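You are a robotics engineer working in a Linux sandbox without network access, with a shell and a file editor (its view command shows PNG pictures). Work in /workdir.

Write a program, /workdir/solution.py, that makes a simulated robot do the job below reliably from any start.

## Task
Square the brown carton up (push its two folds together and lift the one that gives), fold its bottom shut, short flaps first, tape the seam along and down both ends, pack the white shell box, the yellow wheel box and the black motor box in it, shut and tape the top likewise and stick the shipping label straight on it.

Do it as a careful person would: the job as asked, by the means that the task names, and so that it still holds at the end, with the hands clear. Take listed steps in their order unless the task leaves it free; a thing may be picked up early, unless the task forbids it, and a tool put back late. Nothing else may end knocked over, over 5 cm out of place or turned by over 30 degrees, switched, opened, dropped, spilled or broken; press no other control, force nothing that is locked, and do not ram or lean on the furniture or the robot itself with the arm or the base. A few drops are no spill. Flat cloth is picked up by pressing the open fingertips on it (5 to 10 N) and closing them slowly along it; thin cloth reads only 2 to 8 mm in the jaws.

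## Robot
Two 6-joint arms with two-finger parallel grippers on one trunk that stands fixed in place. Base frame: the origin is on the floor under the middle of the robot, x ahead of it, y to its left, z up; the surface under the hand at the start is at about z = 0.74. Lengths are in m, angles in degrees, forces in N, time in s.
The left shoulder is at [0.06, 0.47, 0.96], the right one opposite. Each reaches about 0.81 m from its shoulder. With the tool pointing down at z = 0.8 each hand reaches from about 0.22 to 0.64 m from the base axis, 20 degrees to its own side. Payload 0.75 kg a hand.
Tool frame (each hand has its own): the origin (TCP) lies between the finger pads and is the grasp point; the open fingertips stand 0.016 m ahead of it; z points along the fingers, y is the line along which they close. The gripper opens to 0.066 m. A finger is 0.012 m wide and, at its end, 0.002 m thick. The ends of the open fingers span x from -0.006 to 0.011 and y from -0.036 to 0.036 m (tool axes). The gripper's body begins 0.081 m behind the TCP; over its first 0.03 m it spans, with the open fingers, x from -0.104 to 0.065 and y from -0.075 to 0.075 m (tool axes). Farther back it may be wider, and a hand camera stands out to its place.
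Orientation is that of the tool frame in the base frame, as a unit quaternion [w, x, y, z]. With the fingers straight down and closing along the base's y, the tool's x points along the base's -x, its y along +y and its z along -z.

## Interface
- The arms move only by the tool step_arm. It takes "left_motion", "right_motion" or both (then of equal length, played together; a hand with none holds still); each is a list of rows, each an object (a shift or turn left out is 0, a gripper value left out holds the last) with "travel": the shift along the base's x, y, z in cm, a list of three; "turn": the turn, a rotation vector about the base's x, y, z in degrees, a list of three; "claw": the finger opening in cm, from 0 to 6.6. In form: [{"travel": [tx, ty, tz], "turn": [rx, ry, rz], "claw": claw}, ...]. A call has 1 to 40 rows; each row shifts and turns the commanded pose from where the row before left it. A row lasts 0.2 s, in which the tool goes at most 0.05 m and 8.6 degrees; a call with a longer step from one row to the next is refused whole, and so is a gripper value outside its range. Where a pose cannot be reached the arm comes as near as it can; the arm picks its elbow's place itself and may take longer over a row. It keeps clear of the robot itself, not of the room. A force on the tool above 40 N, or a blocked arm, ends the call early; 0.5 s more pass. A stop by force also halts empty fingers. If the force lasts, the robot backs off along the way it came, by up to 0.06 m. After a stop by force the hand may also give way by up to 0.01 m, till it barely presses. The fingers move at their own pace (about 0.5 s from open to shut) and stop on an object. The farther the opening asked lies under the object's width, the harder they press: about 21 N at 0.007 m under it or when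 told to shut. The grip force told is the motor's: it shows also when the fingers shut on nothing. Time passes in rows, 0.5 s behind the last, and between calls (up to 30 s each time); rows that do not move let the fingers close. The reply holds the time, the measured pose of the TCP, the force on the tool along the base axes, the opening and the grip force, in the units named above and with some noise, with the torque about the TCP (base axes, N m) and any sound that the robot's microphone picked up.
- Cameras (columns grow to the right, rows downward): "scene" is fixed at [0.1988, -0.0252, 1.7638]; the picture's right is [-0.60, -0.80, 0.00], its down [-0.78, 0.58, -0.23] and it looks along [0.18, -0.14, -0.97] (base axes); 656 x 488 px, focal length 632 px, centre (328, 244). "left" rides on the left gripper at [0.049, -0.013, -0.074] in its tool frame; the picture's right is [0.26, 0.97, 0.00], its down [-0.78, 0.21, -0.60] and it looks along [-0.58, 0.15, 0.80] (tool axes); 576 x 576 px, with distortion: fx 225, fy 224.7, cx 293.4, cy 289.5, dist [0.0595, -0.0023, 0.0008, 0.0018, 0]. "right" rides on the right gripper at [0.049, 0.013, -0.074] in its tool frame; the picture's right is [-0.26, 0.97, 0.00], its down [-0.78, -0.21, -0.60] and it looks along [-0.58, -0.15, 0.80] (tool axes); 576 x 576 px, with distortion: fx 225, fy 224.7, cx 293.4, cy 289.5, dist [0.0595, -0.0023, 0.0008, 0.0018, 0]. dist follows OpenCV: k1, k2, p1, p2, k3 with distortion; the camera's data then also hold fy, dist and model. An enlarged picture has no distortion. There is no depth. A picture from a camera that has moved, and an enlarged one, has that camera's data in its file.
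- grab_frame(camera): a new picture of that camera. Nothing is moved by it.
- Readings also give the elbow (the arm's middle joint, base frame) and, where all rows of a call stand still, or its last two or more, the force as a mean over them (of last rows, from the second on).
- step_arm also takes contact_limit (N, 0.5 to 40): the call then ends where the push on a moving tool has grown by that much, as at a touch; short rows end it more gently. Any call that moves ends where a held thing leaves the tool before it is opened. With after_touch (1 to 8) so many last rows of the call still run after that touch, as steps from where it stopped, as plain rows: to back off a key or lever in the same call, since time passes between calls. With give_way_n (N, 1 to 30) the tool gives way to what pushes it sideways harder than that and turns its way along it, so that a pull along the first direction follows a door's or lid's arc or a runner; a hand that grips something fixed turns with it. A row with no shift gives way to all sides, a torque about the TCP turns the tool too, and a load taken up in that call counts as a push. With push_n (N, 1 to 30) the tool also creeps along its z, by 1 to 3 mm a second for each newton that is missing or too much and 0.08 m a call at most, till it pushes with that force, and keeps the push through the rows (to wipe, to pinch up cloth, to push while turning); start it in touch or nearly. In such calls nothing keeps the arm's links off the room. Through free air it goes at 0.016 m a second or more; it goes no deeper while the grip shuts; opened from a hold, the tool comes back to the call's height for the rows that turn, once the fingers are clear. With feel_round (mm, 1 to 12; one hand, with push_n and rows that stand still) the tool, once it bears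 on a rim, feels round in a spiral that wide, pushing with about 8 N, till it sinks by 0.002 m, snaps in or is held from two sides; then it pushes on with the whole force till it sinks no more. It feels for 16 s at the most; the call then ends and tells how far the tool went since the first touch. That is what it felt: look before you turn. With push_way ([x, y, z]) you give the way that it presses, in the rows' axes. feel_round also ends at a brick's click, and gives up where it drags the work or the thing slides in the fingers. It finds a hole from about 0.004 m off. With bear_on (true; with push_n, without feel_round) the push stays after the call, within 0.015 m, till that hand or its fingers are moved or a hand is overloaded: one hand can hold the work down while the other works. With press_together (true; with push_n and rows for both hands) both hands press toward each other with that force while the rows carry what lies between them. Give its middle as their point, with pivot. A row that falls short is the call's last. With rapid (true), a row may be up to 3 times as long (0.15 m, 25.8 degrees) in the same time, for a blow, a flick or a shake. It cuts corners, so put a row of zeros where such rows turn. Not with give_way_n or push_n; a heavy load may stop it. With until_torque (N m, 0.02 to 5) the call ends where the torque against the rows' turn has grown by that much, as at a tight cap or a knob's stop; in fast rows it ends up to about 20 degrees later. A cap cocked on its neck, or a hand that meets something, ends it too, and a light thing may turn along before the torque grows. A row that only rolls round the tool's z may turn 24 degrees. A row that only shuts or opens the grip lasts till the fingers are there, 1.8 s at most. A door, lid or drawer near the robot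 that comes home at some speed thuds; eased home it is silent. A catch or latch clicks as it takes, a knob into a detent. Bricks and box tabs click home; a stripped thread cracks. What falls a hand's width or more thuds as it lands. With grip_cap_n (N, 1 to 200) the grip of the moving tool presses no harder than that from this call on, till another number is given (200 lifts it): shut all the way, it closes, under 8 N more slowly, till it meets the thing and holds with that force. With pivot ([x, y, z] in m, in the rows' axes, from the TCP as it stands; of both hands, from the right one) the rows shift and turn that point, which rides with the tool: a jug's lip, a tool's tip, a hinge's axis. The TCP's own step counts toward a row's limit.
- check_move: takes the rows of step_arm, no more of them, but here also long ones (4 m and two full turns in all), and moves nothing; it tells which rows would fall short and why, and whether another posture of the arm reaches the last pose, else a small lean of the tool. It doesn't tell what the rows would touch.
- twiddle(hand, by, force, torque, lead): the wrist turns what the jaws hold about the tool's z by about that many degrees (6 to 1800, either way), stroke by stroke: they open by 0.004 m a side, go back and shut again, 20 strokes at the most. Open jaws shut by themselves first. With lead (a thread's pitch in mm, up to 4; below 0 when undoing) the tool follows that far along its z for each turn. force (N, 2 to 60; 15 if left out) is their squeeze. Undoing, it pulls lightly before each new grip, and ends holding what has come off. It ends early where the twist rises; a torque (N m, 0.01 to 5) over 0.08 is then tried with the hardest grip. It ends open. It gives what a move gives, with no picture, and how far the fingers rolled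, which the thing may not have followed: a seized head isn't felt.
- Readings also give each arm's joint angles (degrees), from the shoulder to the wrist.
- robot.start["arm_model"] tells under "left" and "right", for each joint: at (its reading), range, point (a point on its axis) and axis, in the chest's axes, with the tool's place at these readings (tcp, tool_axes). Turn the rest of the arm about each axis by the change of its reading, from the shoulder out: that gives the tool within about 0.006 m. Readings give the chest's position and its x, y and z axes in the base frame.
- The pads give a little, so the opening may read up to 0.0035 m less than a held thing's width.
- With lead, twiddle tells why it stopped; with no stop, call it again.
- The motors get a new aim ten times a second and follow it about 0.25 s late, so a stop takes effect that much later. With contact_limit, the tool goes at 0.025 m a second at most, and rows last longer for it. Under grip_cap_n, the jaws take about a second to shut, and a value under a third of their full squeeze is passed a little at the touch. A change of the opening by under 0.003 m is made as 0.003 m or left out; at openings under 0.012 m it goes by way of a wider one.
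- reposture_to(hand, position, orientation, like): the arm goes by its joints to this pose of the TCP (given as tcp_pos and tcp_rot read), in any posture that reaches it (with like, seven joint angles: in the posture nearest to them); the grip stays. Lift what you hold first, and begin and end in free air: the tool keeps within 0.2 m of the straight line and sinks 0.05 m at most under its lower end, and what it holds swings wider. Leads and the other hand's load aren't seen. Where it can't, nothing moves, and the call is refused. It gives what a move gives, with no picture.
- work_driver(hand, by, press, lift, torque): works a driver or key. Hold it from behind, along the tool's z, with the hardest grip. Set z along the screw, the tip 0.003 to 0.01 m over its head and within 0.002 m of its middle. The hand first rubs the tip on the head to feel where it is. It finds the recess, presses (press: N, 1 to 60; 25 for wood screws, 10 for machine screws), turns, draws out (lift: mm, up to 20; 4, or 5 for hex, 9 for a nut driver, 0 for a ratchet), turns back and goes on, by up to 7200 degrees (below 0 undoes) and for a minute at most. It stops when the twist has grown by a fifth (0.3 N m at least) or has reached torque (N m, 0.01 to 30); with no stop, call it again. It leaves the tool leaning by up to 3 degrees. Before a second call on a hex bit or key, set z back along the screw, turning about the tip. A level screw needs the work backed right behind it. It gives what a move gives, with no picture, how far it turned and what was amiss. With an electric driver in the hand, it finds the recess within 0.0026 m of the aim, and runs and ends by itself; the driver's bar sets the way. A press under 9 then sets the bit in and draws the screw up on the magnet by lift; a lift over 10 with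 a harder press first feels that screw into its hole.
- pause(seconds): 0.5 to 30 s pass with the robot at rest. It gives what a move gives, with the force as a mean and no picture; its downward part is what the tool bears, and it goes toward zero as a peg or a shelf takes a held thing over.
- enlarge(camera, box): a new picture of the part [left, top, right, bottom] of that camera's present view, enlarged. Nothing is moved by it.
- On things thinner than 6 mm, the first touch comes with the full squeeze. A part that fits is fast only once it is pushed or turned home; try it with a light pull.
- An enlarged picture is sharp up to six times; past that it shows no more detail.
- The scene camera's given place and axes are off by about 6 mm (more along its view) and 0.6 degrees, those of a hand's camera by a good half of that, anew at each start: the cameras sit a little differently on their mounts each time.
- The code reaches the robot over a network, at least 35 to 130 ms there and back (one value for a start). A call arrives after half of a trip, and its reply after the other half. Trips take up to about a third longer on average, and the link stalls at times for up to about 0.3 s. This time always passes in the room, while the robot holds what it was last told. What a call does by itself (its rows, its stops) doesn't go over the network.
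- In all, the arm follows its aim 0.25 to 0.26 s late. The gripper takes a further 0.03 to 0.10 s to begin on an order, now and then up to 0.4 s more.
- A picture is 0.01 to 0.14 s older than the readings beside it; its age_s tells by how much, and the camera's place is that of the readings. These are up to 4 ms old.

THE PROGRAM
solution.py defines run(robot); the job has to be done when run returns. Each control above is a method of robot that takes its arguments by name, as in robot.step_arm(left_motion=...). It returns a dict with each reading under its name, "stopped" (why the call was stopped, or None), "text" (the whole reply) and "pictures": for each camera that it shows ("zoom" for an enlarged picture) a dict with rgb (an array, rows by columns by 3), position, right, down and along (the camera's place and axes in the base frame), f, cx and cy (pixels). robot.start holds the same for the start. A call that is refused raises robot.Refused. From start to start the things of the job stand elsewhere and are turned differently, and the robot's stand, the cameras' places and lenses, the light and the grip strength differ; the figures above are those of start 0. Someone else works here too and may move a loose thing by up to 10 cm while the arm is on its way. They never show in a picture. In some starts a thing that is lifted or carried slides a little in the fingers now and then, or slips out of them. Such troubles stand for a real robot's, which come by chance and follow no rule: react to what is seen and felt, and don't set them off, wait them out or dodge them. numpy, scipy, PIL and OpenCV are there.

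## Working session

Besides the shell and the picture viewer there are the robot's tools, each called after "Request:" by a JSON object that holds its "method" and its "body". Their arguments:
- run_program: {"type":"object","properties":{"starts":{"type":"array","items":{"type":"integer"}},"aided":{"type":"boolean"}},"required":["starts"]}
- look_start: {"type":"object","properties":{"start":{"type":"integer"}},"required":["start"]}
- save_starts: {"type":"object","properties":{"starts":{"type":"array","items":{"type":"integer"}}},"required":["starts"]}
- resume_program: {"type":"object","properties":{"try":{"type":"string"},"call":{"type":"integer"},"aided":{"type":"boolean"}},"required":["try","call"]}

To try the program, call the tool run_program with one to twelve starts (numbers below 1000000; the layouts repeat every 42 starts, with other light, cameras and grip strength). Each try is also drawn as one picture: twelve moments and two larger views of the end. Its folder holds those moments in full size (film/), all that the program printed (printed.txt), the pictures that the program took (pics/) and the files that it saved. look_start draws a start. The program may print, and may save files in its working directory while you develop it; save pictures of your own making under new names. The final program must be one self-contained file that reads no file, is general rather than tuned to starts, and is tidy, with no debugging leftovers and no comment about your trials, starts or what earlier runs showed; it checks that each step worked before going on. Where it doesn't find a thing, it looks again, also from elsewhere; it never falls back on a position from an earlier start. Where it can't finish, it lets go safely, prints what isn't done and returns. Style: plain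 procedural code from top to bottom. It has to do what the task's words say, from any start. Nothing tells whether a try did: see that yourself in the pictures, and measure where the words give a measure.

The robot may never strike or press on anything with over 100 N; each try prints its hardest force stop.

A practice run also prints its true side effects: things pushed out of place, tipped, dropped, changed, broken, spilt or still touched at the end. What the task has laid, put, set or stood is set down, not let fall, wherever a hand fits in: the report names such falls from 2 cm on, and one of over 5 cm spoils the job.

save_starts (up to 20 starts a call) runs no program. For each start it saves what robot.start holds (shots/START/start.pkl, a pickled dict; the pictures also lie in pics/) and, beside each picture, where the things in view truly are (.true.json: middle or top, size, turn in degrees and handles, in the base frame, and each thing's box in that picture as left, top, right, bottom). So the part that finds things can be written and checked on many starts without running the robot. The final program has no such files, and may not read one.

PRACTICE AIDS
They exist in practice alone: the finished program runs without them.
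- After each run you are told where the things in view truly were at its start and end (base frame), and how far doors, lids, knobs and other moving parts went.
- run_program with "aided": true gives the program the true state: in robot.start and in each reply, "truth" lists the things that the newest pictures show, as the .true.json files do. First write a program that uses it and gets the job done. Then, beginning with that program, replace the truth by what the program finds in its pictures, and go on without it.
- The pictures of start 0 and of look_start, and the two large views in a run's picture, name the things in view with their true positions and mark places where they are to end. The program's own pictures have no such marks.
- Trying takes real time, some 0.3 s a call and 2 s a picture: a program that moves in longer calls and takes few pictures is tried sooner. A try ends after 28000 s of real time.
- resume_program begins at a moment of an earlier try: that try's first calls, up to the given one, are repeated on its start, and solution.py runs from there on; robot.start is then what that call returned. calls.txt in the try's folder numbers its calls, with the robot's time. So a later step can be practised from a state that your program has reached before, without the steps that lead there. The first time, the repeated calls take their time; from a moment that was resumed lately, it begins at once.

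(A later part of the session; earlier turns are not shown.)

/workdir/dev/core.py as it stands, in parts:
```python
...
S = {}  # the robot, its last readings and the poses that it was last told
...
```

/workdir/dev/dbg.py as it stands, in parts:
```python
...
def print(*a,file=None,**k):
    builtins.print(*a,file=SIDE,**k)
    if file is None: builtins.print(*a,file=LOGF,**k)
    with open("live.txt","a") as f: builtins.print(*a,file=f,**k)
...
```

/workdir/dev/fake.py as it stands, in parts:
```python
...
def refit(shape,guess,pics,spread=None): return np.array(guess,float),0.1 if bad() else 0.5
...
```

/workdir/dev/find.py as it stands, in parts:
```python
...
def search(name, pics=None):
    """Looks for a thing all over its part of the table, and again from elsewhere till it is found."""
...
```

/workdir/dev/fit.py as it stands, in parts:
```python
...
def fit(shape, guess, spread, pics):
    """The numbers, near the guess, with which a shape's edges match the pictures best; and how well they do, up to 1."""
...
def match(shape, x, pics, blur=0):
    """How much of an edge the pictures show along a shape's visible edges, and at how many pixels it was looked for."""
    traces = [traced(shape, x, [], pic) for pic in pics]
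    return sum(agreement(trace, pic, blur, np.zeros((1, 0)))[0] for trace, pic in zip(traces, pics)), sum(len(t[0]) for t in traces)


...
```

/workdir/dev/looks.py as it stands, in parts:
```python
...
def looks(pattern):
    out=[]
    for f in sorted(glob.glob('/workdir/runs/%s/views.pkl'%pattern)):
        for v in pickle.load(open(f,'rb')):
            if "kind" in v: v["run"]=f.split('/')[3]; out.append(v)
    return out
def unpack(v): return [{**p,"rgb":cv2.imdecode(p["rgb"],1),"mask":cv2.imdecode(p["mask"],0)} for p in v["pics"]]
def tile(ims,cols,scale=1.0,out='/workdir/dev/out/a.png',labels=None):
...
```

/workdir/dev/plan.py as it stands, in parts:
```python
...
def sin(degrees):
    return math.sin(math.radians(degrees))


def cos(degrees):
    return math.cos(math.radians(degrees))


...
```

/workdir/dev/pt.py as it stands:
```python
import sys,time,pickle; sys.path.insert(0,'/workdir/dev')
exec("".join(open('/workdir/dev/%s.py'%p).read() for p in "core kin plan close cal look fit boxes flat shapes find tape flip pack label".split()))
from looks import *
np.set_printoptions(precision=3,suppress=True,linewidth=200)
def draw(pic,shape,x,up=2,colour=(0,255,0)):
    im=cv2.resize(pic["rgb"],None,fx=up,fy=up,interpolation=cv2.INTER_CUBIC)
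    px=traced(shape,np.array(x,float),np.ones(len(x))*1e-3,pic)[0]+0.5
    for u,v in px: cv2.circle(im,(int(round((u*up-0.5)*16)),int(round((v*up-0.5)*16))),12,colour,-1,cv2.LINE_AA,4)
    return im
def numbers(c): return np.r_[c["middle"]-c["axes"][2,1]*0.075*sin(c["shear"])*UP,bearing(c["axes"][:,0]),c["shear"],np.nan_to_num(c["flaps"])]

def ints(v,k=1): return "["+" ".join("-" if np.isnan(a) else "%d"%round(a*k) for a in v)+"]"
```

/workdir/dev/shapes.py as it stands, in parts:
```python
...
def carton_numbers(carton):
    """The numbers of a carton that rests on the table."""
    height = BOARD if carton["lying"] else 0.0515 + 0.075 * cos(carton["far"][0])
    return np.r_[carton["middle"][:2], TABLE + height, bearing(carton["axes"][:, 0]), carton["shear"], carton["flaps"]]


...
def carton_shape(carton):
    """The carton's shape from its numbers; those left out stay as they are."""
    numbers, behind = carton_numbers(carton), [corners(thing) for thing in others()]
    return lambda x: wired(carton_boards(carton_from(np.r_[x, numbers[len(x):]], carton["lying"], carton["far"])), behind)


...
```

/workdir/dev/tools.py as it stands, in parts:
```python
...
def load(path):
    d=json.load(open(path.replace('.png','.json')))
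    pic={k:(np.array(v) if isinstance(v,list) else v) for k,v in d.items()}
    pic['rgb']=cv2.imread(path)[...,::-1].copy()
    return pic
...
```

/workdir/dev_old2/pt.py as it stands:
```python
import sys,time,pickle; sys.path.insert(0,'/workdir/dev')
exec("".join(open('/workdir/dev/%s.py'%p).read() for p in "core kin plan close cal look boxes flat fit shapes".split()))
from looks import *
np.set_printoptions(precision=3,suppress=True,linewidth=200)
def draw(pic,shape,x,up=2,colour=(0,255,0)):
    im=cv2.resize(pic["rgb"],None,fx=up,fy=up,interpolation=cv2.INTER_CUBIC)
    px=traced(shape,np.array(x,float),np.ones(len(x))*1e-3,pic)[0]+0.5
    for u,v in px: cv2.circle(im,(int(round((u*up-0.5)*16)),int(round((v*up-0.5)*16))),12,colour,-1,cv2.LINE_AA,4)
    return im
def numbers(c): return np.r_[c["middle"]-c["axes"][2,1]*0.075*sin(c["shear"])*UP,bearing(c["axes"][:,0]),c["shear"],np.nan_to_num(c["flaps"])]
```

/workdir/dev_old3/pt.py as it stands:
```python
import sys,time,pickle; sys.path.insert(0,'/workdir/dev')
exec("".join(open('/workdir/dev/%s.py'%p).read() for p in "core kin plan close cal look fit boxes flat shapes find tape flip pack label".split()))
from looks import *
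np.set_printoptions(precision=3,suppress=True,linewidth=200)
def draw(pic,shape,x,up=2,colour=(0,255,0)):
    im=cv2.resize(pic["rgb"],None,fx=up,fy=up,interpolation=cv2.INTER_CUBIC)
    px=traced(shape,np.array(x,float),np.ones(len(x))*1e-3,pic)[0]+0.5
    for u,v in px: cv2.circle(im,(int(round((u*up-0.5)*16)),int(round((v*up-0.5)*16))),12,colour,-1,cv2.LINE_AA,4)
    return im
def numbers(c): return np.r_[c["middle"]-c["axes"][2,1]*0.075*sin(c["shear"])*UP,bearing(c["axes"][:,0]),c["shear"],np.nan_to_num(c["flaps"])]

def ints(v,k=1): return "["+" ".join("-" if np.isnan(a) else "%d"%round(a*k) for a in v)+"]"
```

```bash
cd /workdir; for s in 0 19 16; do echo == $s; sed -n '/MARK gun/,/MARK down/p' runs/121_start$s/side.txt | cut -c1-100 | awk '/MARK down/{exit} {print}' | sed 's/  */ /g'| head -42; done
```

```text
== 0
## MARK gun call 243 t=440.0
50 -78
145,-45,0 248 est [147 4 -32] true [148 5 -27] o22.0 M [-36] c [-2 -8 1] 
137,-45,0 251 est [137 2 -52] true [137 2 -44] o22.0 M [-12] c [-2 -8 1] 
131,-45,0 254 est [131 1 -47] true [132 4 -40] o22.0 M [-14] c [-2 -8 1] 
125,-48,2 256 est [124 0 -47] true [125 1 -41] o22.0 M [-35] c [-2 -8 1] rip
130,-45,0 258 est [131 2 -40] true [133 3 -35] o22.0 M [-28] c [-2 -8 1] 
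131,-11,0 261 est [132 -1 -12] true [133 -2 -6] o22.0 M [-36] c [-2 -8 1] 
125,-14,2 263 est [125 -2 -12] true [125 -1 -6] o22.0 M [-39] c [-2 -8 1] rip
130,-11,0 265 est [130 -1 -3] true [131 -1 2] o22.0 M [-27] c [-2 -8 1] 
102,18,0 267 est [105 8 25] true [102 8 29] o22.0 M [13] c [-2 -8 1] 
98,14,12 270 est [124 -14 4] true [117 -13 8] o22.0 M [-40] c [-2 -8 1] rip
70,14,12 273 est [93 -5 7] true [111 -11 14] o23.9 M [-53] c [-2 -8 1] 
45,14,12 276 est [51 12 8] true [23 -25 17] o22.0 M [15] c [-2 -8 1] 
 GUN NOT SEEN q0.14
 !! call 280 heard: snap
5,14,11 281 est [11 5 8] true [-13 -35 17] o22.0 M [15] c [-5 -6 1] snap
 GUN NOT SEEN q0.18
-40,14,11 284 est [-35 -2 8] true [-60 -43 18] o22.0 M [19] c [-5 -6 1] snap
 GUN NOT SEEN q0.14
-80,14,11 287 est [-75 0 8] true [-98 -41 17] o22.0 M [20] c [-5 -6 1] snap
 GUN NOT SEEN q0.17
-120,12,8 291 est [-125 3 9] true [-149 -37 15] o22.0 M [25] c [-5 -7 1] snap
-130,-4,0 293 est [-131 11 15] true [-145 -30 -7] o22.0 M [40] c [-5 -7 1] snap
 GUN NOT SEEN q0.16
-128,-4,0 296 est [-128 3 1] true [-141 -37 -23] o22.0 M [34] c [-5 -7 1] snap
-128,-4,0 299 est [-127 30 5] true [-128 31 1] o22.0 M [31] c [-5 -7 1] snap
-125,-8,4 301 est [-122 33 5] true [-125 33 0] o22.0 M [25] c [-5 -7 1] snap
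-125,-12,5 303 est [-122 34 5] true [-124 34 0] o22.0 M [34] c [-5 -7 1] snap
-125,-15,6 305 est [-122 34 5] true [-124 33 2] o22.0 M [21] c [-5 -8 1] snap
-125,-18,7 307 est [-122 35 6] true [-124 33 1] o22.0 M [29] c [-5 -8 1] snap
-125,-22,8 309 est [-122 35 6] true [-124 33 1] o22.0 M [15] c [-5 -8 1] snap
-125,-26,9 311 est [-122 36 5] true [-124 31 0] o22.0 M [6] c [-4 -8 1] snap
-125,-29,10 313 est [-118 33 -9] true [-126 23 -27] o22.4 M [65] c [-4 -8 1] snap
-125,-32,11 315 est [-113 32 -13] true [-128 14 -35] o23.6 M [71] c [-4 -8 1] snap
-125,-36,11 317 est [-112 32 -17] true [-127 11 -40] o23.6 M [73] c [-4 -8 1] snap
-125,-40,11 319 est [-111 31 -19] true [-128 10 -41] o23.6 M [73] c [-4 -8 1] snap
-125,-43,11 321 est [-111 31 -22] true [-129 10 -46] o23.6 M [72] c [-4 -8 1] snap
-125,-46,11 323 est [-111 32 -24] true [-129 10 -49] o23.6 M [66] c [-4 -8 1] rip snap
-125,-50,11 325 est [-111 31 -28] true [-129 9 -53] o23.6 M [72] c [-4 -8 1] snap
-125,-54,11 327 est [-111 31 -32] true [-128 8 -57] o23.6 M [71] c [-4 -8 1] snap
== 19
## MARK gun call 232 t=433.8
50 -78
145,-45,0 237 est [145 1 -36] true [144 1 -28] o21.9 M [-30] c [4 -2 2] 
137,-45,0 240 est [136 1 -49] true [136 2 -40] o21.9 M [-14] c [4 -2 2] 
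131,-45,0 243 est [130 0 -49] true [131 2 -40] o21.9 M [-16] c [4 -2 2] 
125,-48,2 245 est [124 1 -48] true [125 3 -41] o21.9 M [-47] c [4 -2 2] 
125,-50,3 247 est [123 0 -49] true [125 4 -43] o21.9 M [-54] c [4 -2 2] 
125,-51,4 249 est [121 0 -49] true [126 0 -47] o22.2 M [-54] c [4 -2 2] rip
130,-45,0 251 est [130 2 -39] true [135 3 -37] o22.2 M [-25] c [4 -2 2] 
131,-11,0 254 est [130 0 -11] true [129 1 -2] o22.2 M [-32] c [4 -2 2] 
125,-14,2 256 est [126 2 -15] true [125 2 -6] o22.2 M [-45] c [4 -2 2] rip
130,-11,0 258 est [129 1 -6] true [130 4 1] o22.2 M [-26] c [4 -2 2] 
102,18,0 260 est [103 2 18] true [94 4 24] o21.9 M [14] c [4 -2 2] 
98,14,12 263 est [113 -9 7] true [99 -8 14] o21.9 M [29] c [4 -2 2] rip
70,14,12 266 est [76 -3 9] true [71 -5 14] o21.9 M [3] c [4 -2 2] rip
45,14,12 269 est [53 0 10] true [50 -4 14] o21.9 M [-5] c [4 -2 2] rip
5,14,11 274 est [12 3 10] true [5 0 14] o21.9 M [6] c [4 0 2] rip
-40,14,11 277 est [-32 1 11] true [-36 -2 14] o21.9 M [3] c [4 0 2] rip
-80,14,11 280 est [-72 0 10] true [-75 -3 14] o21.9 M [1] c [4 0 2] rip
-120,12,8 284 est [-127 -3 3] true [-133 -5 5] o21.9 M [23] c [4 0 2] rip
-130,-4,0 286 est [-131 6 4] true [-137 3 -1] o21.9 M [46] c [4 0 2] 
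-128,-4,0 289 est [-128 1 -4] true [-133 -1 -11] o21.9 M [19] c [4 0 2] 
-128,-4,0 292 est [-128 1 -5] true [-133 -3 -8] o21.9 M [43] c [4 0 2] 
-125,-8,4 294 est [-120 2 -9] true [-127 -2 -12] o21.9 M [32] c [4 0 2] rip
-125,-12,4 296 est [-120 1 -10] true [-126 -3 -12] o21.9 M [35] c [4 0 2] 
-125,-15,4 298 est [-120 1 -12] true [-126 -3 -14] o21.9 M [29] c [4 0 2] 
-125,-18,4 300 est [-120 1 -14] true [-125 -2 -15] o21.9 M [30] c [4 0 2] 
-125,-22,4 302 est [-120 2 -16] true [-127 -3 -20] o21.9 M [27] c [4 0 2] 
-125,-26,4 304 est [-120 1 -19] true [-127 -3 -23] o21.9 M [27] c [4 0 2] 
-125,-29,4 306 est [-120 1 -23] true [-126 -2 -26] o21.9 M [24] c [4 0 2] 
-125,-32,4 308 est [-120 1 -26] true [-126 -2 -29] o21.9 M [26] c [4 0 2] 
-125,-36,5 310 est [-120 2 -29] true [-126 -4 -33] o21.9 M [32] c [4 0 2] 
-125,-40,6 312 est [-119 3 -32] true [-126 -4 -37] o21.9 M [36] c [4 0 2] 
-125,-43,7 314 est [-118 2 -36] true [-125 -8 -42] o22.2 M [54] c [4 0 2] 
-125,-46,8 316 est [-118 2 -39] true [-126 -10 -46] o22.2 M [43] c [4 0 2] 
-125,-50,9 318 est [-117 4 -41] true [-126 -10 -51] o22.2 M [43] c [4 0 2] rip
-125,-54,9 320 est [-116 3 -44] true [-126 -10 -55] o22.2 M [40] c [4 0 2] 
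== 16
## MARK gun call 255 t=470.4
38 -78
145,-45,0 260 est [148 4 -35] true [148 4 -29] o21.7 M [-27] c [-5 -1 2] 
137,-45,0 263 est [139 3 -51] true [137 3 -46] o21.7 M [2] c [-5 -1 2] 
131,-45,0 266 est [134 0 -46] true [133 3 -41] o21.7 M [-5] c [-5 -1 2] 
125,-48,2 268 est [125 0 -44] true [125 0 -39] o22.0 M [-44] c [-5 -1 2] rip
130,-45,0 270 est [133 0 -38] true [133 1 -32] o21.7 M [-18] c [-5 -1 2] 
131,-11,0 273 est [134 1 -6] true [132 3 0] o21.7 M [-26] c [-5 -1 2] 
125,-14,2 275 est [125 0 -13] true [125 1 -8] o22.0 M [-56] c [-5 -1 2] rip
130,-11,0 277 est [132 0 -3] true [131 0 1] o22.0 M [-15] c [-5 -1 2] 
102,18,0 279 est [106 6 24] true [105 6 28] o22.0 M [15] c [-5 -1 2] 
98,14,12 282 est [127 -15 1] true [122 -15 5] o22.0 M [-33] c [-5 -1 2] 
70,14,12 285 est [103 -4 6] true [117 -4 10] o23.2 M [-100] c [-5 -1 2] rip
45,14,12 288 est [80 1 7] true [116 0 11] o24.3 M [-135] c [-38 -1 2] 
5,14,11 293 est [13 7 9] true [45 -14 15] o21.7 M [20] c [-66 19 2] 
 !! call 295 heard: snap, rip
-40,14,11 296 est [-32 5 11] true [25 -9 14] o21.7 M [3] c [-66 19 2] snap rip
-80,14,11 299 est [-70 1 11] true [-12 -9 14] o21.7 M [6] c [-69 18 2] snap rip
-120,12,8 303 est [-123 1 11] true [-64 -6 14] o21.7 M [19] c [-69 18 2] snap rip
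-130,-4,0 305 est [-128 8 16] true [-69 2 13] o21.7 M [23] c [-69 18 2] snap
-128,-4,0 308 est [-124 3 9] true [-62 -3 14] o22.0 M [-92] c [-69 18 2] snap rip
-128,-4,0 311 est [-123 2 5] true [-59 -6 15] o23.2 M [-175] c [-69 18 2] snap
-125,-8,4 313 est [-116 4 1] true [-52 -7 15] o23.9 M [-152] c [-69 18 2] snap rip
-125,-12,4 315 est [-115 4 0] true [-51 -7 14] o23.9 M [-176] c [-69 18 2] snap
-125,-15,4 317 est [-114 4 -2] true [-50 -7 14] o24.3 M [-183] c [-68 18 2] snap
-125,-18,4 319 est [-113 2 -10] true [-48 -11 14] o25.5 M [-153] c [-68 18 2] snap
-125,-22,4 321 est [-113 2 -12] true [-48 -12 14] o25.5 M [-167] c [-68 18 2] snap
-125,-26,4 323 est [-112 1 -15] true [-47 -12 14] o25.8 M [-176] c [-68 18 2] snap
-125,-29,4 325 est [-113 3 -17] true [-47 -12 14] o26.2 M [-180] c [-68 18 2] snap
-125,-32,4 327 est [-112 2 -21] true [-47 -13 13] o27.0 M [-185] c [-68 18 2] snap
-125,-36,4 329 est [-112 4 -23] true [-46 -13 13] o27.4 M [-190] c [-68 18 2] snap
-125,-40,4 331 est [-112 3 -25] true [-45 -12 13] o27.7 M [-200] c [-68 18 2] snap
-125,-43,4 333 est [-111 4 -27] true [-45 -12 14] o28.1 M [-207] c [-68 18 2] snap
-125,-46,4 335 est [-111 4 -29] true [-46 -14 13] o28.5 M [-211] c [-68 18 2] snap
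-125,-50,4 337 est [-111 5 -30] true [-45 -12 13] o28.9 M [-214] c [-68 18 2] snap
-125,-54,4 339 est [-111 6 -31] true [-45 -11 12] o29.3 M [-214] c [-68 18 2] snap
```

```bash
cd /workdir; cat dev/looks.py; cat > /tmp/ex.py <<'E'
import pickle,sys,os
for run in sys.argv[1:]:
    V=pickle.load(open(f"/workdir/runs/{run}/views.pkl","rb")); os.makedirs(f"/workdir/runs/{run}/views",exist_ok=True)
    for i,v in enumerate(V):
        for p in v["pics"]: p.pop("edges",None)
        pickle.dump(v,open(f"/workdir/runs/{run}/views/%03d.pkl"%(i+1),"wb"))
    del V; os.remove(f"/workdir/runs/{run}/views.pkl")
E
python3 /tmp/ex.py 121_start19 121_start24 121_start16 121_start5 121_start0 120_start29 101_start{0,5,10,16,19,29,32,33}; rm -f runs/121_start32/views.pkl; du -sh runs/121_start0/views
```

```text
import pickle,glob,cv2,numpy as np
def looks(pattern):
    out=[]
    for f in sorted(glob.glob('/workdir/runs/%s/views.pkl'%pattern)):
        for v in pickle.load(open(f,'rb')):
            if "kind" in v: v["run"]=f.split('/')[3]; out.append(v)
    return out
def unpack(v): return [{**p,"rgb":cv2.imdecode(p["rgb"],1),"mask":cv2.imdecode(p["mask"],0)} for p in v["pics"]]
def tile(ims,cols,scale=1.0,out='/workdir/dev/out/a.png',labels=None):
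    h=max(i.shape[0] for i in ims); w=max(i.shape[1] for i in ims); rows=-(-len(ims)//cols)
    S=np.zeros((rows*h,cols*w,3),np.uint8)
    for k,i in enumerate(ims):
        i=np.ascontiguousarray(i[...,::-1])
        if labels: cv2.putText(i,labels[k],(3,16),0,0.6,(0,0,0),3); cv2.putText(i,labels[k],(3,16),0,0.6,(0,255,255),1)
        S[k//cols*h:k//cols*h+i.shape[0],k%cols*w:k%cols*w+i.shape[1]]=i
    cv2.imwrite(out,cv2.resize(S,None,fx=scale,fy=scale,interpolation=cv2.INTER_AREA))
71M	runs/121_start0/views
```

```bash
cd /workdir; python3 - <<'E'
s=open('dev/looks.py').read()
s=s.replace('''    for f in sorted(glob.glob('/workdir/runs/%s/views.pkl'%pattern)):
        for v in pickle.load(open(f,'rb')):
            if "kind" in v: v["run"]=f.split('/')[3]; out.append(v)
''','''    for f in sorted(glob.glob('/workdir/runs/%s/views/*.pkl'%pattern)):
        v=pickle.load(open(f,'rb'))
        if "kind" in v and kind in (None,v["kind"]): v["run"]=f.split('/')[3]; out.append(v)
''').replace("def looks(pattern):","def looks(pattern,kind=None):")
open('dev/looks.py','w').write(s)
E
cat > /tmp/a.py <<'E'
exec(open('/workdir/dev/pt.py').read())
V=looks("121_start19","tape")+looks("121_start5","tape")
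ims=[p["rgb"] for v in V for p in unpack(v)]
tile(ims,3,0.75,labels=[v["run"][4:]+" %d"%v["call"] for v in V for _ in range(2)])
E
python3 /tmp/a.py
```

```text
(no output)
```

View /workdir/dev/out/a.png

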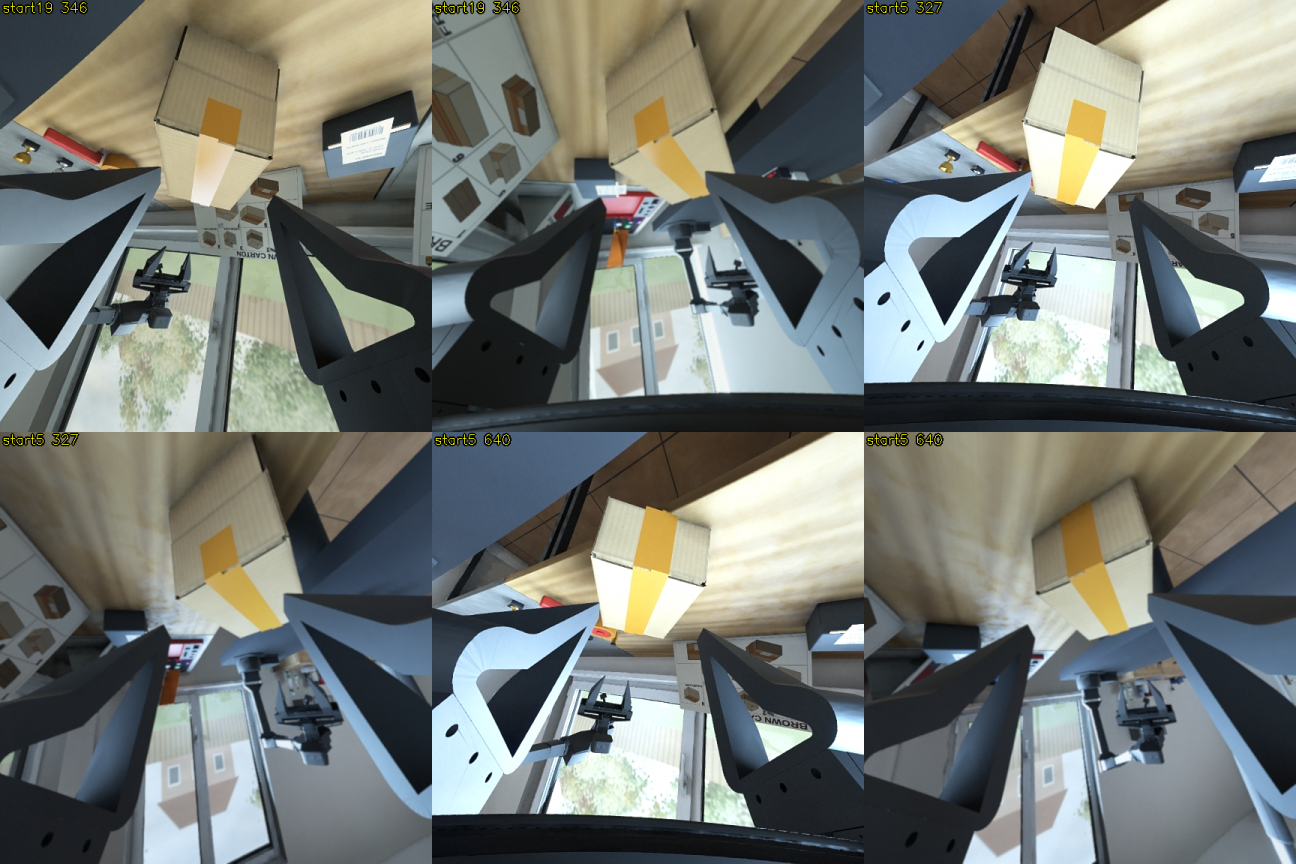

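```bash
cd /workdir; cat > /tmp/a.py <<'E'
exec(open('/workdir/dev/pt.py').read())
flipped=lambda h:False
import sys
def scan(shape,x,pics,spread):
    other=x
    for k in (7, 8, 5, 6):
        other = max((np.r_[other[:k], angle, other[k + 1:]] for angle in [other[k], *range(-64, 92, 4)]),
                    key=lambda numbers: np.dot(match(shape, numbers, pics, 1), [1, -0.15]))
    return fit(shape, other, 0.3 * spread, pics)
for run in sys.argv[1:]:
  for v in looks(run,"carton"):
    g=v["guess"][0]
    if g["lying"] or v["true"] is None or len(v["pics"])>2: continue
    S["things"]=v["things"]; pics=unpack(v); t=v["true"]
    shape=carton_shape(g); spread=np.array([0.018, 0.018, 0.003, 6,5,6,6,6,6])
    x,q=refit(shape,carton_numbers(g),pics,spread); x2,q2=scan(shape,x,pics,spread)
    e1=np.nanmax(np.abs(x[5:]-t["flaps"])); e2=np.nanmax(np.abs(x2[5:]-t["flaps"]))
    out=""
    if np.nanmin(t["flaps"])>80:   # what if the guess is a wrong one
        for wrong in ([90,90,90,45],[90,90,45,45],[10,90,90,90]):
            xw=np.r_[x[:5],wrong]; xw,qw=fit(shape,xw,0.5*spread,pics); out+=" %.0f"%(1000*(q-qw))
    if max(e1,e2)>10 or out: print(run[4:],v["call"],ints(t["flaps"]),"guess",ints(x[5:]),"%.3f"%q,"scan",ints(x2[5:]),"%+.0f"%(1000*(q2-q)),"BADSCAN" if e2>e1+10 else "GOODSCAN" if e1>e2+10 else "",out,flush=True)
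E
(timeout 560 python3 /tmp/a.py 121_start5 121_start19 121_start24 > /tmp/o1.txt 2>&1 &  timeout 560 python3 /tmp/a.py 121_start0 121_start16 > /tmp/o2.txt 2>&1; wait); cat /tmp/o1.txt /tmp/o2.txt | cut -c1-130
```

```text
start5 166 [89 104 55 28] guess [88 91 56 28] 0.371 scan [88 88 83 29] +25 BADSCAN 
start5 198 [90 90 89 90] guess [91 87 91 92] 0.421 scan [90 16 90 92] +13 BADSCAN  84 145 56
start5 322 [90 90 90 90] guess [90 91 93 92] 0.382 scan [90 92 93 92] -1   67 136 54
start5 515 [90 90 90 90] guess [89 85 90 88] 0.426 scan [87 88 90 88] +25   74 140 47
start5 635 [90 90 90 90] guess [90 90 92 90] 0.382 scan [90 88 89 90] +2   73 151 68
start5 645 [90 90 90 90] guess [90 91 91 89] 0.384 scan [90 88 91 89] +0   72 144 66
start5 671 [90 90 90 90] guess [89 88 85 85] 0.332 scan [89 12 87 28] +55 BADSCAN  -17 48 26
start5 677 [90 90 90 90] guess [90 91 90 89] 0.390 scan [88 88 90 89] +0   89 167 77
start5 701 [90 90 90 90] guess [92 88 85 88] 0.337 scan [92 88 88 25] +49 BADSCAN  -5 63 34
start5 707 [90 90 90 90] guess [89 89 88 85] 0.348 scan [89 89 89 87] +15   36 122 54
start5 733 [90 90 90 90] guess [90 88 89 88] 0.354 scan [88 17 89 25] +19 BADSCAN  18 89 71
start5 739 [90 90 90 90] guess [92 92 89 87] 0.332 scan [88 92 86 87] +1   36 102 44
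start19 189 [89 104 56 29] guess [88 91 57 30] 0.377 scan [88 84 57 30] +2  
start19 219 [90 90 89 90] guess [91 89 90 89] 0.427 scan [88 88 90 89] -1   95 155 72
start19 342 [90 90 90 90] guess [90 85 85 87] 0.291 scan [88 88 71 87] +22 BADSCAN  -9 42 -0
start19 351 [90 90 90 90] guess [92 88 85 88] 0.317 scan [88 88 88 88] +20   16 76 26
start19 376 [90 90 90 90] guess [91 90 87 85] 0.332 scan [88 88 88 27] +46 BADSCAN  -9 47 16
start19 381 [90 90 90 90] guess [90 88 82 85] 0.272 scan [88 87 88 87] +37   7 50 20
start19 407 [90 90 90 90] guess [89 89 87 86] 0.325 scan [89 15 88 25] +36 BADSCAN  -11 44 23
start19 413 [90 90 90 90] guess [91 88 84 83] 0.267 scan [88 88 71 87] +21 BADSCAN  9 60 17
start19 438 [90 90 90 90] guess [90 91 87 84] 0.311 scan [90 91 88 25] +34 BADSCAN  1 58 33
start19 444 [90 90 90 90] guess [89 84 83 85] 0.265 scan [88 88 71 87] +28 BADSCAN  -7 45 6
start24 185 [87 110 63 28] guess [85 88 60 38] 0.225 scan [85 88 60 38] +1  
start0 192 [86 103 55 27] guess [86 91 56 27] 0.409 scan [85 84 56 27] +2  
start0 228 [90 90 87 90] guess [90 88 89 91] 0.475 scan [90 12 89 91] -5 BADSCAN  86 158 68
start0 350 [90 90 88 89] guess [89 13 90 90] 0.358 scan [88 88 89 89] +55 GOODSCAN  24 83 -7
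start0 361 [90 90 88 89] guess [89 88 90 90] 0.417 scan [89 88 89 88] +14   82 140 50
start0 389 [90 90 88 90] guess [88 87 88 88] 0.434 scan [88 11 88 19] -1 BADSCAN  47 120 61
start0 512 [90 90 88 89] guess [87 90 89 88] 0.400 scan [88 87 89 88] +0   78 136 50
start0 523 [90 90 88 89] guess [89 91 89 90] 0.407 scan [89 91 89 88] -5   83 141 55
start0 550 [90 90 88 89] guess [89 88 88 87] 0.421 scan [88 88 89 87] +16   55 120 72
start0 710 [90 90 88 89] guess [87 89 89 90] 0.247 scan [87 88 90 88] +37   -21 28 11
start0 721 [90 90 88 89] guess [88 89 88 88] 0.344 scan [89 88 89 88] +9   45 103 40
start0 747 [90 90 88 89] guess [90 89 89 87] 0.419 scan [88 88 88 87] +0   37 97 70
start0 878 [90 90 88 90] guess [87 91 90 89] 0.362 scan [87 88 89 89] -5   62 127 51
start0 889 [90 90 88 90] guess [88 90 90 89] 0.357 scan [88 88 89 88] +12   58 124 48
start16 204 [87 102 58 27] guess [88 93 60 31] 0.348 scan [88 84 60 31] -1  
start16 240 [90 90 88 90] guess [88 90 89 87] 0.403 scan [89 90 90 14] -16 BADSCAN  80 138 26
start16 362 [90 90 90 90] guess [88 92 91 92] 0.194 scan [88 88 91 91] +3   32 66 6
start16 373 [90 90 90 90] guess [89 89 91 89] 0.376 scan [88 88 91 89] +1   56 93 32
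start16 399 [90 90 90 90] guess [88 91 90 88] 0.352 scan [88 3 90 11] -18 BADSCAN  15 55 36
start16 525 [90 90 90 90] guess [91 85 87 87] 0.338 scan [88 88 88 72] +9 BADSCAN  18 60 1
start16 531 [90 90 90 90] guess [89 88 92 89] 0.356 scan [88 88 88 88] +19   37 73 8
start16 555 [90 90 90 90] guess [89 89 90 87] 0.320 scan [88 88 90 60] +18 BADSCAN  10 49 14
start16 561 [90 90 90 90] guess [91 89 86 85] 0.325 scan [88 88 88 89] +23   18 63 -13
start16 589 [90 90 90 90] guess [90 90 90 88] 0.320 scan [88 90 90 35] +19 BADSCAN  -10 28 9
start16 595 [90 90 90 90] guess [90 90 90 86] 0.334 scan [88 88 89 88] +4   32 63 2
```

```bash
cd /workdir; cat > dev/rc.py <<'E'
"""rc.py run a b x y bearing [z]: hands' readings in the carton's axes"""
import sys,re,numpy as np
run,a,b=sys.argv[1],int(sys.argv[2]),int(sys.argv[3]); x,y,be=map(float,sys.argv[4:7]); z=float(sys.argv[7]) if len(sys.argv)>7 else 917
c,s=np.cos(np.radians(be)),np.sin(np.radians(be)); A=np.array([[c,-s,0],[s,c,0],[0,0,1]])
for blk in open(f'/workdir/runs/{run}/texts.txt').read().split('--- ')[1:]:
    n=int(blk.split()[0])
    if a<=n<=b and 'left_tcp_pos' in blk and 'step_arm' in blk[:20]:
        g=lambda k:np.array(eval(re.search(k+r': (.*)',blk)[1]))
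        print(n," | ".join("%s %s F%s o%.0f g%.0f"%(h[0],np.round((g(h+'_tcp_pos')*1000-[x,y,z])@A).astype(int),np.round(g(h+'_ft_force')@A).astype(int),1e3*g(h+'_opening'),g(h+'_gripper_force')) for h in("left","right")),"STOP" if "stopped" in blk else "")
E
python3 dev/rc.py 121_start24 167 181 378 -153 -45; echo; python3 dev/rc.py 121_start19 172 186 366 -146 -44.3;  echo; python3 dev/rc.py 121_start16 190 235 365 -146 -45
```

```text
167 l [-84  59  38] F[-9  2  1] o66 g0 | r [ 87 -52  36] F[3 0 5] o66 g0 
168 l [-86  57  34] F[3 0 4] o65 g0 | r [ 88 -52  32] F[-5 -8  5] o66 g0 
169 l [-86  55  31] F[0 1 5] o66 g0 | r [ 89 -49  28] F[-5 -7  6] o66 g0 
170 l [-84  54  28] F[-9  4  5] o66 g1 | r [ 88 -46  29] F[-3 -7  6] o65 g0 
171 l [-82  54  28] F[-10   6   4] o66 g1 | r [ 86 -42  29] F[-2 -9  4] o66 g1 
172 l [-79  54  29] F[-9  8  4] o66 g1 | r [ 85 -39  31] F[ -2 -13   5] o66 g0 
173 l [-77  47  30] F[-10  11   5] o66 g0 | r [ 83 -36  32] F[ -1 -12   5] o66 g0 
174 l [-76  41  30] F[-10  12   6] o65 g0 | r [ 82 -31  32] F[  0 -13   6] o66 g0 
175 l [-75  36  30] F[-9 11  6] o65 g0 | r [ 81 -25  32] F[  0 -14   9] o65 g0 
176 l [-75  30  29] F[ 5  7 11] o57 g0 | r [ 78 -21  30] F[ -4 -12  11] o58 g0 
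177 l [-77  30  27] F[ 9  4 13] o52 g0 | r [ 80 -20  26] F[ -6 -11  12] o51 g0 
178 l [-78  31  22] F[ 3  1 12] o51 g0 | r [ 78 -29  37] F[ 0  8 -4] o66 g0 
179 l [-78  26  21] F[ 4  0 11] o53 g0 | r [106 -30 124] F[ 1  0 -2] o66 g0 
180 l [-78  26  20] F[ 3 -2 14] o53 g0 | r [ 88 -80 184] F[3 7 3] o66 g0 
181 l [-78  26  20] F[ 2 -1 14] o53 g0 | r [ 86 -83 185] F[4 6 3] o66 g0 

172 l [-128   67  116] F[-3  2 -3] o66 g0 | r [132 -73 113] F[1 1 2] o66 g0 
173 l [-84  53  39] F[-8  3  1] o66 g0 | r [ 88 -59  32] F[3 1 4] o66 g0 
174 l [-84  52  36] F[ 2 -1  5] o66 g0 | r [ 88 -57  28] F[-5 -7  4] o65 g0 
175 l [-85  50  31] F[2 1 6] o66 g0 | r [ 91 -55  26] F[-4 -8  5] o66 g0 
176 l [-83  49  27] F[-8  5  6] o66 g0 | r [ 90 -52  27] F[-2 -8  5] o65 g0 
177 l [-80  49  28] F[-7  7  4] o66 g0 | r [ 88 -48  29] F[ -2 -10   3] o66 g0 
178 l [-77  49  29] F[-9  9  4] o66 g0 | r [ 86 -46  31] F[ -1 -11   4] o66 g0 
179 l [-76  44  29] F[-9 11  3] o66 g0 | r [ 84 -40  32] F[ -2 -13   4] o66 g0 
180 l [-75  37  30] F[-9 12  6] o66 g0 | r [ 84 -35  32] F[ -1 -15   7] o65 g0 
181 l [-74  32  30] F[-8 12  6] o66 g0 | r [ 83 -30  31] F[  0 -14  10] o65 g0 
182 l [-76  23  29] F[ 7  5 11] o56 g0 | r [ 80 -27  26] F[ -4 -11  10] o58 g0 
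183 l [-81  18  22] F[7 2 9] o51 g1 | r [ 80 -25  23] F[-5 -6  9] o53 g0 
184 l [-81  18  23] F[ 0 -2 16] o52 g0 | r [ 82 -36  38] F[3 7 0] o66 g0 
185 l [-81  18  23] F[ 1 -2 15] o52 g0 | r [110 -36 126] F[ 2  1 -2] o66 g0 
186 l [-81  18  23] F[ 1 -2 14] o52 g0 | r [ 87 -88 181] F[3 6 4] o66 g0 

190 l [-80  55  31] F[-9  9  5] o66 g0 | r [ 82 -33  43] F[  0 -13   7] o66 g0 
191 l [-78  48  31] F[-9  9  8] o66 g0 | r [ 81 -28  44] F[  1 -12   8] o66 g0 
192 l [-78  44  30] F[-5  9  7] o66 g0 | r [ 81 -23  42] F[  1 -13  11] o66 g0 
193 l [-78  41  29] F[-2  2  2] o58 g1 | r [ 82 -22  40] F[ 1 -2  4] o59 g0 STOP
194 l [-82  41  29] F[11  2  8] o58 g0 | r [ 80 -20  40] F[ 2 -9 10] o56 g1 
195 l [-85  39  27] F[9 5 9] o51 g0 | r [ 81 -19  38] F[ 3 -5 15] o52 g0 
196 l [-81  36  28] F[0 0 9] o52 g0 | r [ 81 -30  51] F[ 0  8 -6] o66 g1 
197 l [-81  36  27] F[ 2 -1  8] o53 g0 | r [103 -35 140] F[ 1  0 -3] o66 g0 
198 l [-81  35  27] F[3 0 7] o53 g0 | r [ 80 -84 196] F[4 6 4] o66 g0 
199 l [-81  35  27] F[1 0 7] o53 g0 | r [ 80 -85 190] F[3 5 4] o66 g0 
201 l [-81  35  26] F[ 3 -1  8] o53 g0 | r [ -26 -125  186] F[0 5 4] o66 g0 
202 l [-81  35  26] F[ 2 -1  7] o53 g0 | r [ -26 -126  179] F[-1  5  4] o66 g0 
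203 l [-81  35  26] F[2 0 9] o53 g0 | r [ -27 -126  177] F[-2  6  4] o66 g0 
205 l [-81  35  26] F[2 0 8] o52 g0 | r [ 17 -86 138] F[ 0 -1  3] o4 g0 
206 l [-81  35  26] F[3 0 9] o52 g0 | r [ 17 -88 138] F[ 1  4 -1] o4 g0 
207 l [-81  35  26] F[2 0 8] o52 g0 | r [ 15 -88 141] F[-1  0 -5] o4 g0 
208 l [-81  35  26] F[ 1 -1  9] o52 g0 | r [ 17 -69  86] F[-1 -5 -1] o4 g0 
209 l [-81  35  26] F[1 0 8] o52 g0 | r [ 16 -55  80] F[-2 -7  0] o4 g0 
210 l [-81  36  26] F[2 1 8] o52 g0 | r [ 16 -43  72] F[-1 -8  2] o3 g0 
211 l [-81  37  26] F[2 0 6] o53 g0 | r [ 16 -32  61] F[-2 -9  3] o3 g0 
212 l [-81  38  25] F[1 2 8] o53 g0 | r [ 16 -25  50] F[0 0 8] o3 g0 
213 l [-81  38  25] F[ 4 -1  6] o52 g0 | r [ 16 -21  34] F[-1  2  7] o4 g0 
214 l [-81  38  25] F[3 1 8] o52 g0 | r [ 16 -20  30] F[-1 -3  6] o4 g0 
215 l [-108   32  153] F[-9  4 -4] o65 g0 | r [ 13 -18  32] F[-2  0  8] o4 g0 
216 l [-102  104  185] F[11 -1  3] o65 g0 | r [ 13 -19  32] F[-3  1  7] o4 g0 
217 l [-103  106  173] F[10  0  3] o65 g0 | r [ 13 -19  31] F[-3 -1  7] o4 g0 
219 l [-144  -20  190] F[ 3 -1  3] o65 g0 | r [ 13 -18  31] F[-2  0  6] o4 g0 
220 l [-141  -19  168] F[ 6 -6  4] o65 g0 | r [ 13 -18  31] F[-3 -1  6] o4 g0 
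221 l [-141  -18  165] F[ 7 -5  4] o65 g0 | r [ 13 -18  31] F[-3 -1  7] o4 g0 
223 l [-96  71 118] F[ 6 -2  0] o65 g0 | r [ 13 -18  30] F[-3  0  6] o4 g0 
224 l [-101   70  124] F[ 7 -1  0] o65 g0 | r [ 13 -18  30] F[-3  1  6] o4 g0 
225 l [-101   69  127] F[-2  1 -3] o65 g0 | r [ 13 -18  30] F[-2  1  7] o4 g0 
226 l [-94  52  79] F[-5  1  0] o65 g0 | r [ 13 -18  30] F[-3  0  6] o4 g0 
227 l [-94  39  71] F[-7  2 -2] o65 g0 | r [ 14 -18  30] F[-2  0  7] o4 g0 
228 l [-90  29  60] F[-9  4  1] o66 g0 | r [ 14 -18  30] F[-1 -1  7] o4 g0 
229 l [-86  20  50] F[-7  3  4] o66 g0 | r [ 14 -19  29] F[-2 -2  6] o4 g0 
230 l [-84  13  37] F[3 1 8] o66 g1 | r [ 14 -19  29] F[-1 -1  6] o4 g0 
231 l [-84   9  24] F[ 1  3 12] o66 g1 | r [ 14 -19  28] F[-1 -1  4] o4 g0 
232 l [-80   6  23] F[-9  2 14] o65 g0 | r [ 17 -20  28] F[0 0 4] o4 g1 
233 l [-78   5  23] F[-6  1 13] o65 g0 | r [ 22 -63 108] F[-1 -1 -4] o4 g0 
234 l [-77   6  23] F[-7  1 13] o65 g0 | r [ 61 -76 196] F[-3 -6 -5] o66 g0 
235 l [-77   6  23] F[-6  0 14] o65 g0 | r [ 59 -75 190] F[3 6 4] o66 g0 
```

```bash
cd /workdir; sed -n '/MARK gun call 529/,/MARK down/p' runs/121_start5/side.txt | cut -c1-100 | sed 's/  */ /g'; for s in 10 32 33; do echo == $s; grep -B0 -E "^--- |heard|stopped|out of reach" runs/121_start$s/texts.txt | awk '/^---/{n=$2;next}{printf "%s:%s; ", n, substr($0,1,44)}' | sed 's/heard: //g' | cut -c1-900; echo; done
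```

```text
## MARK gun call 529 t=1016.3
50 -68
145,-45,0 534 est [146 3 -40] true [146 3 -34] o21.8 M [-30] c [-5 2 -1] 
137,-45,0 537 est [135 0 -50] true [135 1 -45] o21.8 M [-12] c [-5 2 -1] 
131,-45,0 540 est [129 -1 -50] true [129 0 -43] o21.8 M [-14] c [-5 2 -1] 
125,-48,2 542 est [123 -1 -51] true [126 1 -48] o21.8 M [-44] c [-5 2 -1] rip
130,-45,0 544 est [131 1 -41] true [133 1 -38] o21.8 M [-23] c [-5 2 -1] 
131,-11,0 547 est [130 -2 -15] true [130 -3 -9] o21.8 M [-27] c [-5 2 -1] 
125,-14,2 549 est [125 -2 -17] true [125 -2 -12] o21.8 M [-53] c [-5 2 -1] rip
130,-11,0 551 est [130 0 -7] true [132 0 -4] o21.8 M [-24] c [-5 2 -1] 
102,18,0 553 est [101 3 16] true [100 5 18] o21.8 M [14] c [-5 2 -1] 
98,14,12 556 est [110 -7 7] true [99 -4 13] o21.8 M [24] c [-5 2 -1] rip
70,14,12 559 est [76 -1 9] true [71 -4 14] o21.8 M [8] c [-5 2 -1] rip
45,14,12 562 est [52 0 10] true [47 2 13] o21.8 M [0] c [-5 2 -1] rip
5,14,11 567 est [11 0 10] true [6 1 14] o21.8 M [-7] c [-5 2 -1] rip
-40,14,11 570 est [-33 0 10] true [-37 0 14] o21.8 M [2] c [-5 2 -1] rip
-80,14,11 573 est [-72 1 10] true [-77 1 14] o21.8 M [2] c [-5 2 -1] rip
-120,12,8 577 est [-126 -4 0] true [-130 -4 3] o21.8 M [28] c [-5 2 -1] rip
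-130,-4,0 579 est [-132 5 -1] true [-138 5 -3] o21.8 M [50] c [-5 2 -1] 
-128,-4,0 582 est [-129 1 -2] true [-134 0 -5] o21.8 M [46] c [-5 2 -1] 
-128,-4,0 585 est [-129 0 -4] true [-132 0 -4] o21.8 M [42] c [-5 2 -1] 
-125,-8,4 587 est [-121 1 -9] true [-126 -2 -13] o21.9 M [61] c [-5 2 -1] 
-125,-12,5 589 est [-119 2 -8] true [-126 -2 -13] o21.9 M [65] c [-5 2 -1] rip
-125,-15,5 591 est [-119 2 -10] true [-126 -3 -17] o21.9 M [61] c [-5 2 -1] 
-125,-18,5 593 est [-118 3 -12] true [-125 -2 -18] o22.1 M [59] c [-5 2 -1] 
-125,-22,5 595 est [-119 3 -13] true [-126 -2 -21] o22.1 M [52] c [-5 2 -1] rip
-125,-26,5 597 est [-118 3 -16] true [-127 -2 -24] o22.1 M [58] c [-5 2 -1] 
-125,-29,5 599 est [-118 3 -20] true [-127 -2 -28] o22.1 M [58] c [-5 2 -1] 
-125,-32,5 601 est [-118 3 -24] true [-127 -2 -31] o22.1 M [64] c [-5 2 -1] 
-125,-36,5 603 est [-118 3 -27] true [-127 -2 -35] o22.1 M [60] c [-5 2 -1] 
-125,-40,5 605 est [-118 3 -30] true [-127 -2 -38] o22.1 M [62] c [-5 2 -1] 
-125,-43,5 607 est [-117 3 -36] true [-127 -3 -43] o22.1 M [79] c [-5 2 -1] rip
-125,-46,5 609 est [-117 3 -38] true [-127 -6 -46] o22.1 M [75] c [-5 2 -1] 
-125,-50,5 611 est [-117 2 -42] true [-127 -6 -50] o22.1 M [70] c [-5 2 -1] 
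 !! call 612 heard: snap, rip
-125,-54,5 613 est [-116 1 -45] true [-126 -8 -53] o22.1 M [67] c [-5 2 -1] snap rip
## MARK down call 613 t=1112.3
== 10
1:--; 2:--; 3:--; 4:--; 5:--; 6:--; 7:--; 8:--; 9:--; 10:--; 11:--; 12:--; 13:--; 14:--; 15:--; 16:--; 17:--; 18:--; 19:--; 20:--; 21:--; 22:--; 23:--; 24:--; 25:--; 26:--; 27:--; 28:--; 29:--; 30:--; 31:--; 32:--; 33:--; 34:--; 35:--; 36:--; 37:--; 38:--; 39:--; 40:--; 41:--; 42:--; 43:--; 44:--; 45:--; 46:--; 47:--; 48:--; 49:--; 50:--; 51:--; 52:--; 53:--; 54:--; 55:--; 56:--; 57:--; 58:--; 59:--; 60:--; 61:--; 62:--; 63:--; 64:--; 65:--; 66:--; 67:--; 68:--; 69:--; 70:--; 71:--; 72:--; 73:--; 74:--; 75:--; 76:--; 77:--; 78:--; 79:--; 80:--; 81:--; 82:--; 83:--; 84:--; 85:--; 86:--; 87:--; 88:--; 89:--; 90:--; 91:--; 92:--; 93:--; 94:--; 95:--; 96:--; 97:--; 98:--; 99:--; 100:--; 101:--; 102:--; 103:--; 104:--; 105:--; 106:--; 107:--; 108:--; 109:--; 110:--; 111:--; 112:--; 113:--; 114:--; 115:--; 116:--; 117:--; 118:--; 119:--; 120:--; 121:--; 122:--; 123:--; 124:--; 125:--; 126:--; 

== 32
1:--; 2:--; 3:--; 4:--; 5:--; 6:--; 7:--; 8:--; 9:--; 10:--; 11:--; 12:--; 13:--; 14:--; 15:--; 16:--; 17:--; 18:--; 19:--; 20:--; 21:--; 22:--; 23:--; 24:--; 25:--; 26:--; 27:--; 28:--; 29:--; 30:--; 31:--; 32:--; 33:--; 34:--; 35:--; 36:--; 37:--; 38:--; 39:--; 40:--; 41:--; 42:--; 43:--; 44:--; 45:--; 46:--; 47:--; 48:--; 49:--; 50:--; 51:--; 52:--; 53:--; 54:--; 55:--; 56:--; 57:--; 58:--; 59:--; 60:--; 61:--; 62:--; 63:--; 64:--; 65:--; 66:--; 67:--; 68:--; 69:--; 70:--; 71:--; 72:--; 73:--; 74:--; 75:--; 76:--; 77:--; 78:--; 79:--; 80:--; 81:--; 82:--; 83:--; 84:--; 85:--; 86:--; 87:--; 88:--; 89:--; 90:--; 91:--; 92:--; 93:--; 94:--; 95:--; 96:--; 97:--; 98:--; 99:--; 100:--; 101:--; 102:--; 103:--; 104:--; 105:--; 106:--; 107:--;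 108:--; 109:--; 110:--; 111:--; 112:--; 113:--; 114:--; 115:--; 116:--; 117:--; 118:--; 119:--; 120:--; 121:--; 122:--; 123:--; 124:--; 125:--; 126:--; 

== 33
1:--; 2:--; 3:--; 4:--; 5:--; 6:--; 7:--; 8:--; 9:--; 10:--; 11:--; 12:--; 13:--; 14:--; 15:--; 16:--; 17:--; 18:--; 19:--; 20:--; 21:--; 22:--; 23:--; 24:--; 25:--; 26:--; 27:--; 28:--; 29:--; 30:--; 31:--; 32:--; 33:--; 34:--; 35:--; 36:--; 37:--; 38:--; 39:--; 40:--; 41:--; 42:--; 43:--; 44:--; 45:--; 46:--; 47:--; 48:--; 49:--; 50:--; 51:--; 52:--; 53:--; 54:--; 55:--; 56:--; 57:--; 58:--; 59:--; 60:--; 61:--; 62:--; 63:--; 64:--; 65:--; 66:--; 67:--; 68:--; 69:--; 70:--; 71:--; 72:--; 73:--; 74:--; 75:--; 76:--; 77:--; 78:--; 79:--; 80:--; 81:--; 82:--; 83:--; 84:--; 85:--; 86:--; 87:--; 88:--; 89:--; 90:--; 91:--; 92:--; 93:--; 94:--; 95:--; 96:--; 97:--; 98:--; 99:--; 100:--; 101:--; 102:--; 103:--; 104:--; 105:--; 106:--; 107:--; 108:--; 109:--; 110:--; 111:--; 112:--; 113:--; 114:--; 115:--; 116:--; 117:--; 118:--; 119:--; 120:--; 121:--; 122:--; 123:--; 124:--; 125:--; 126:--; 
```

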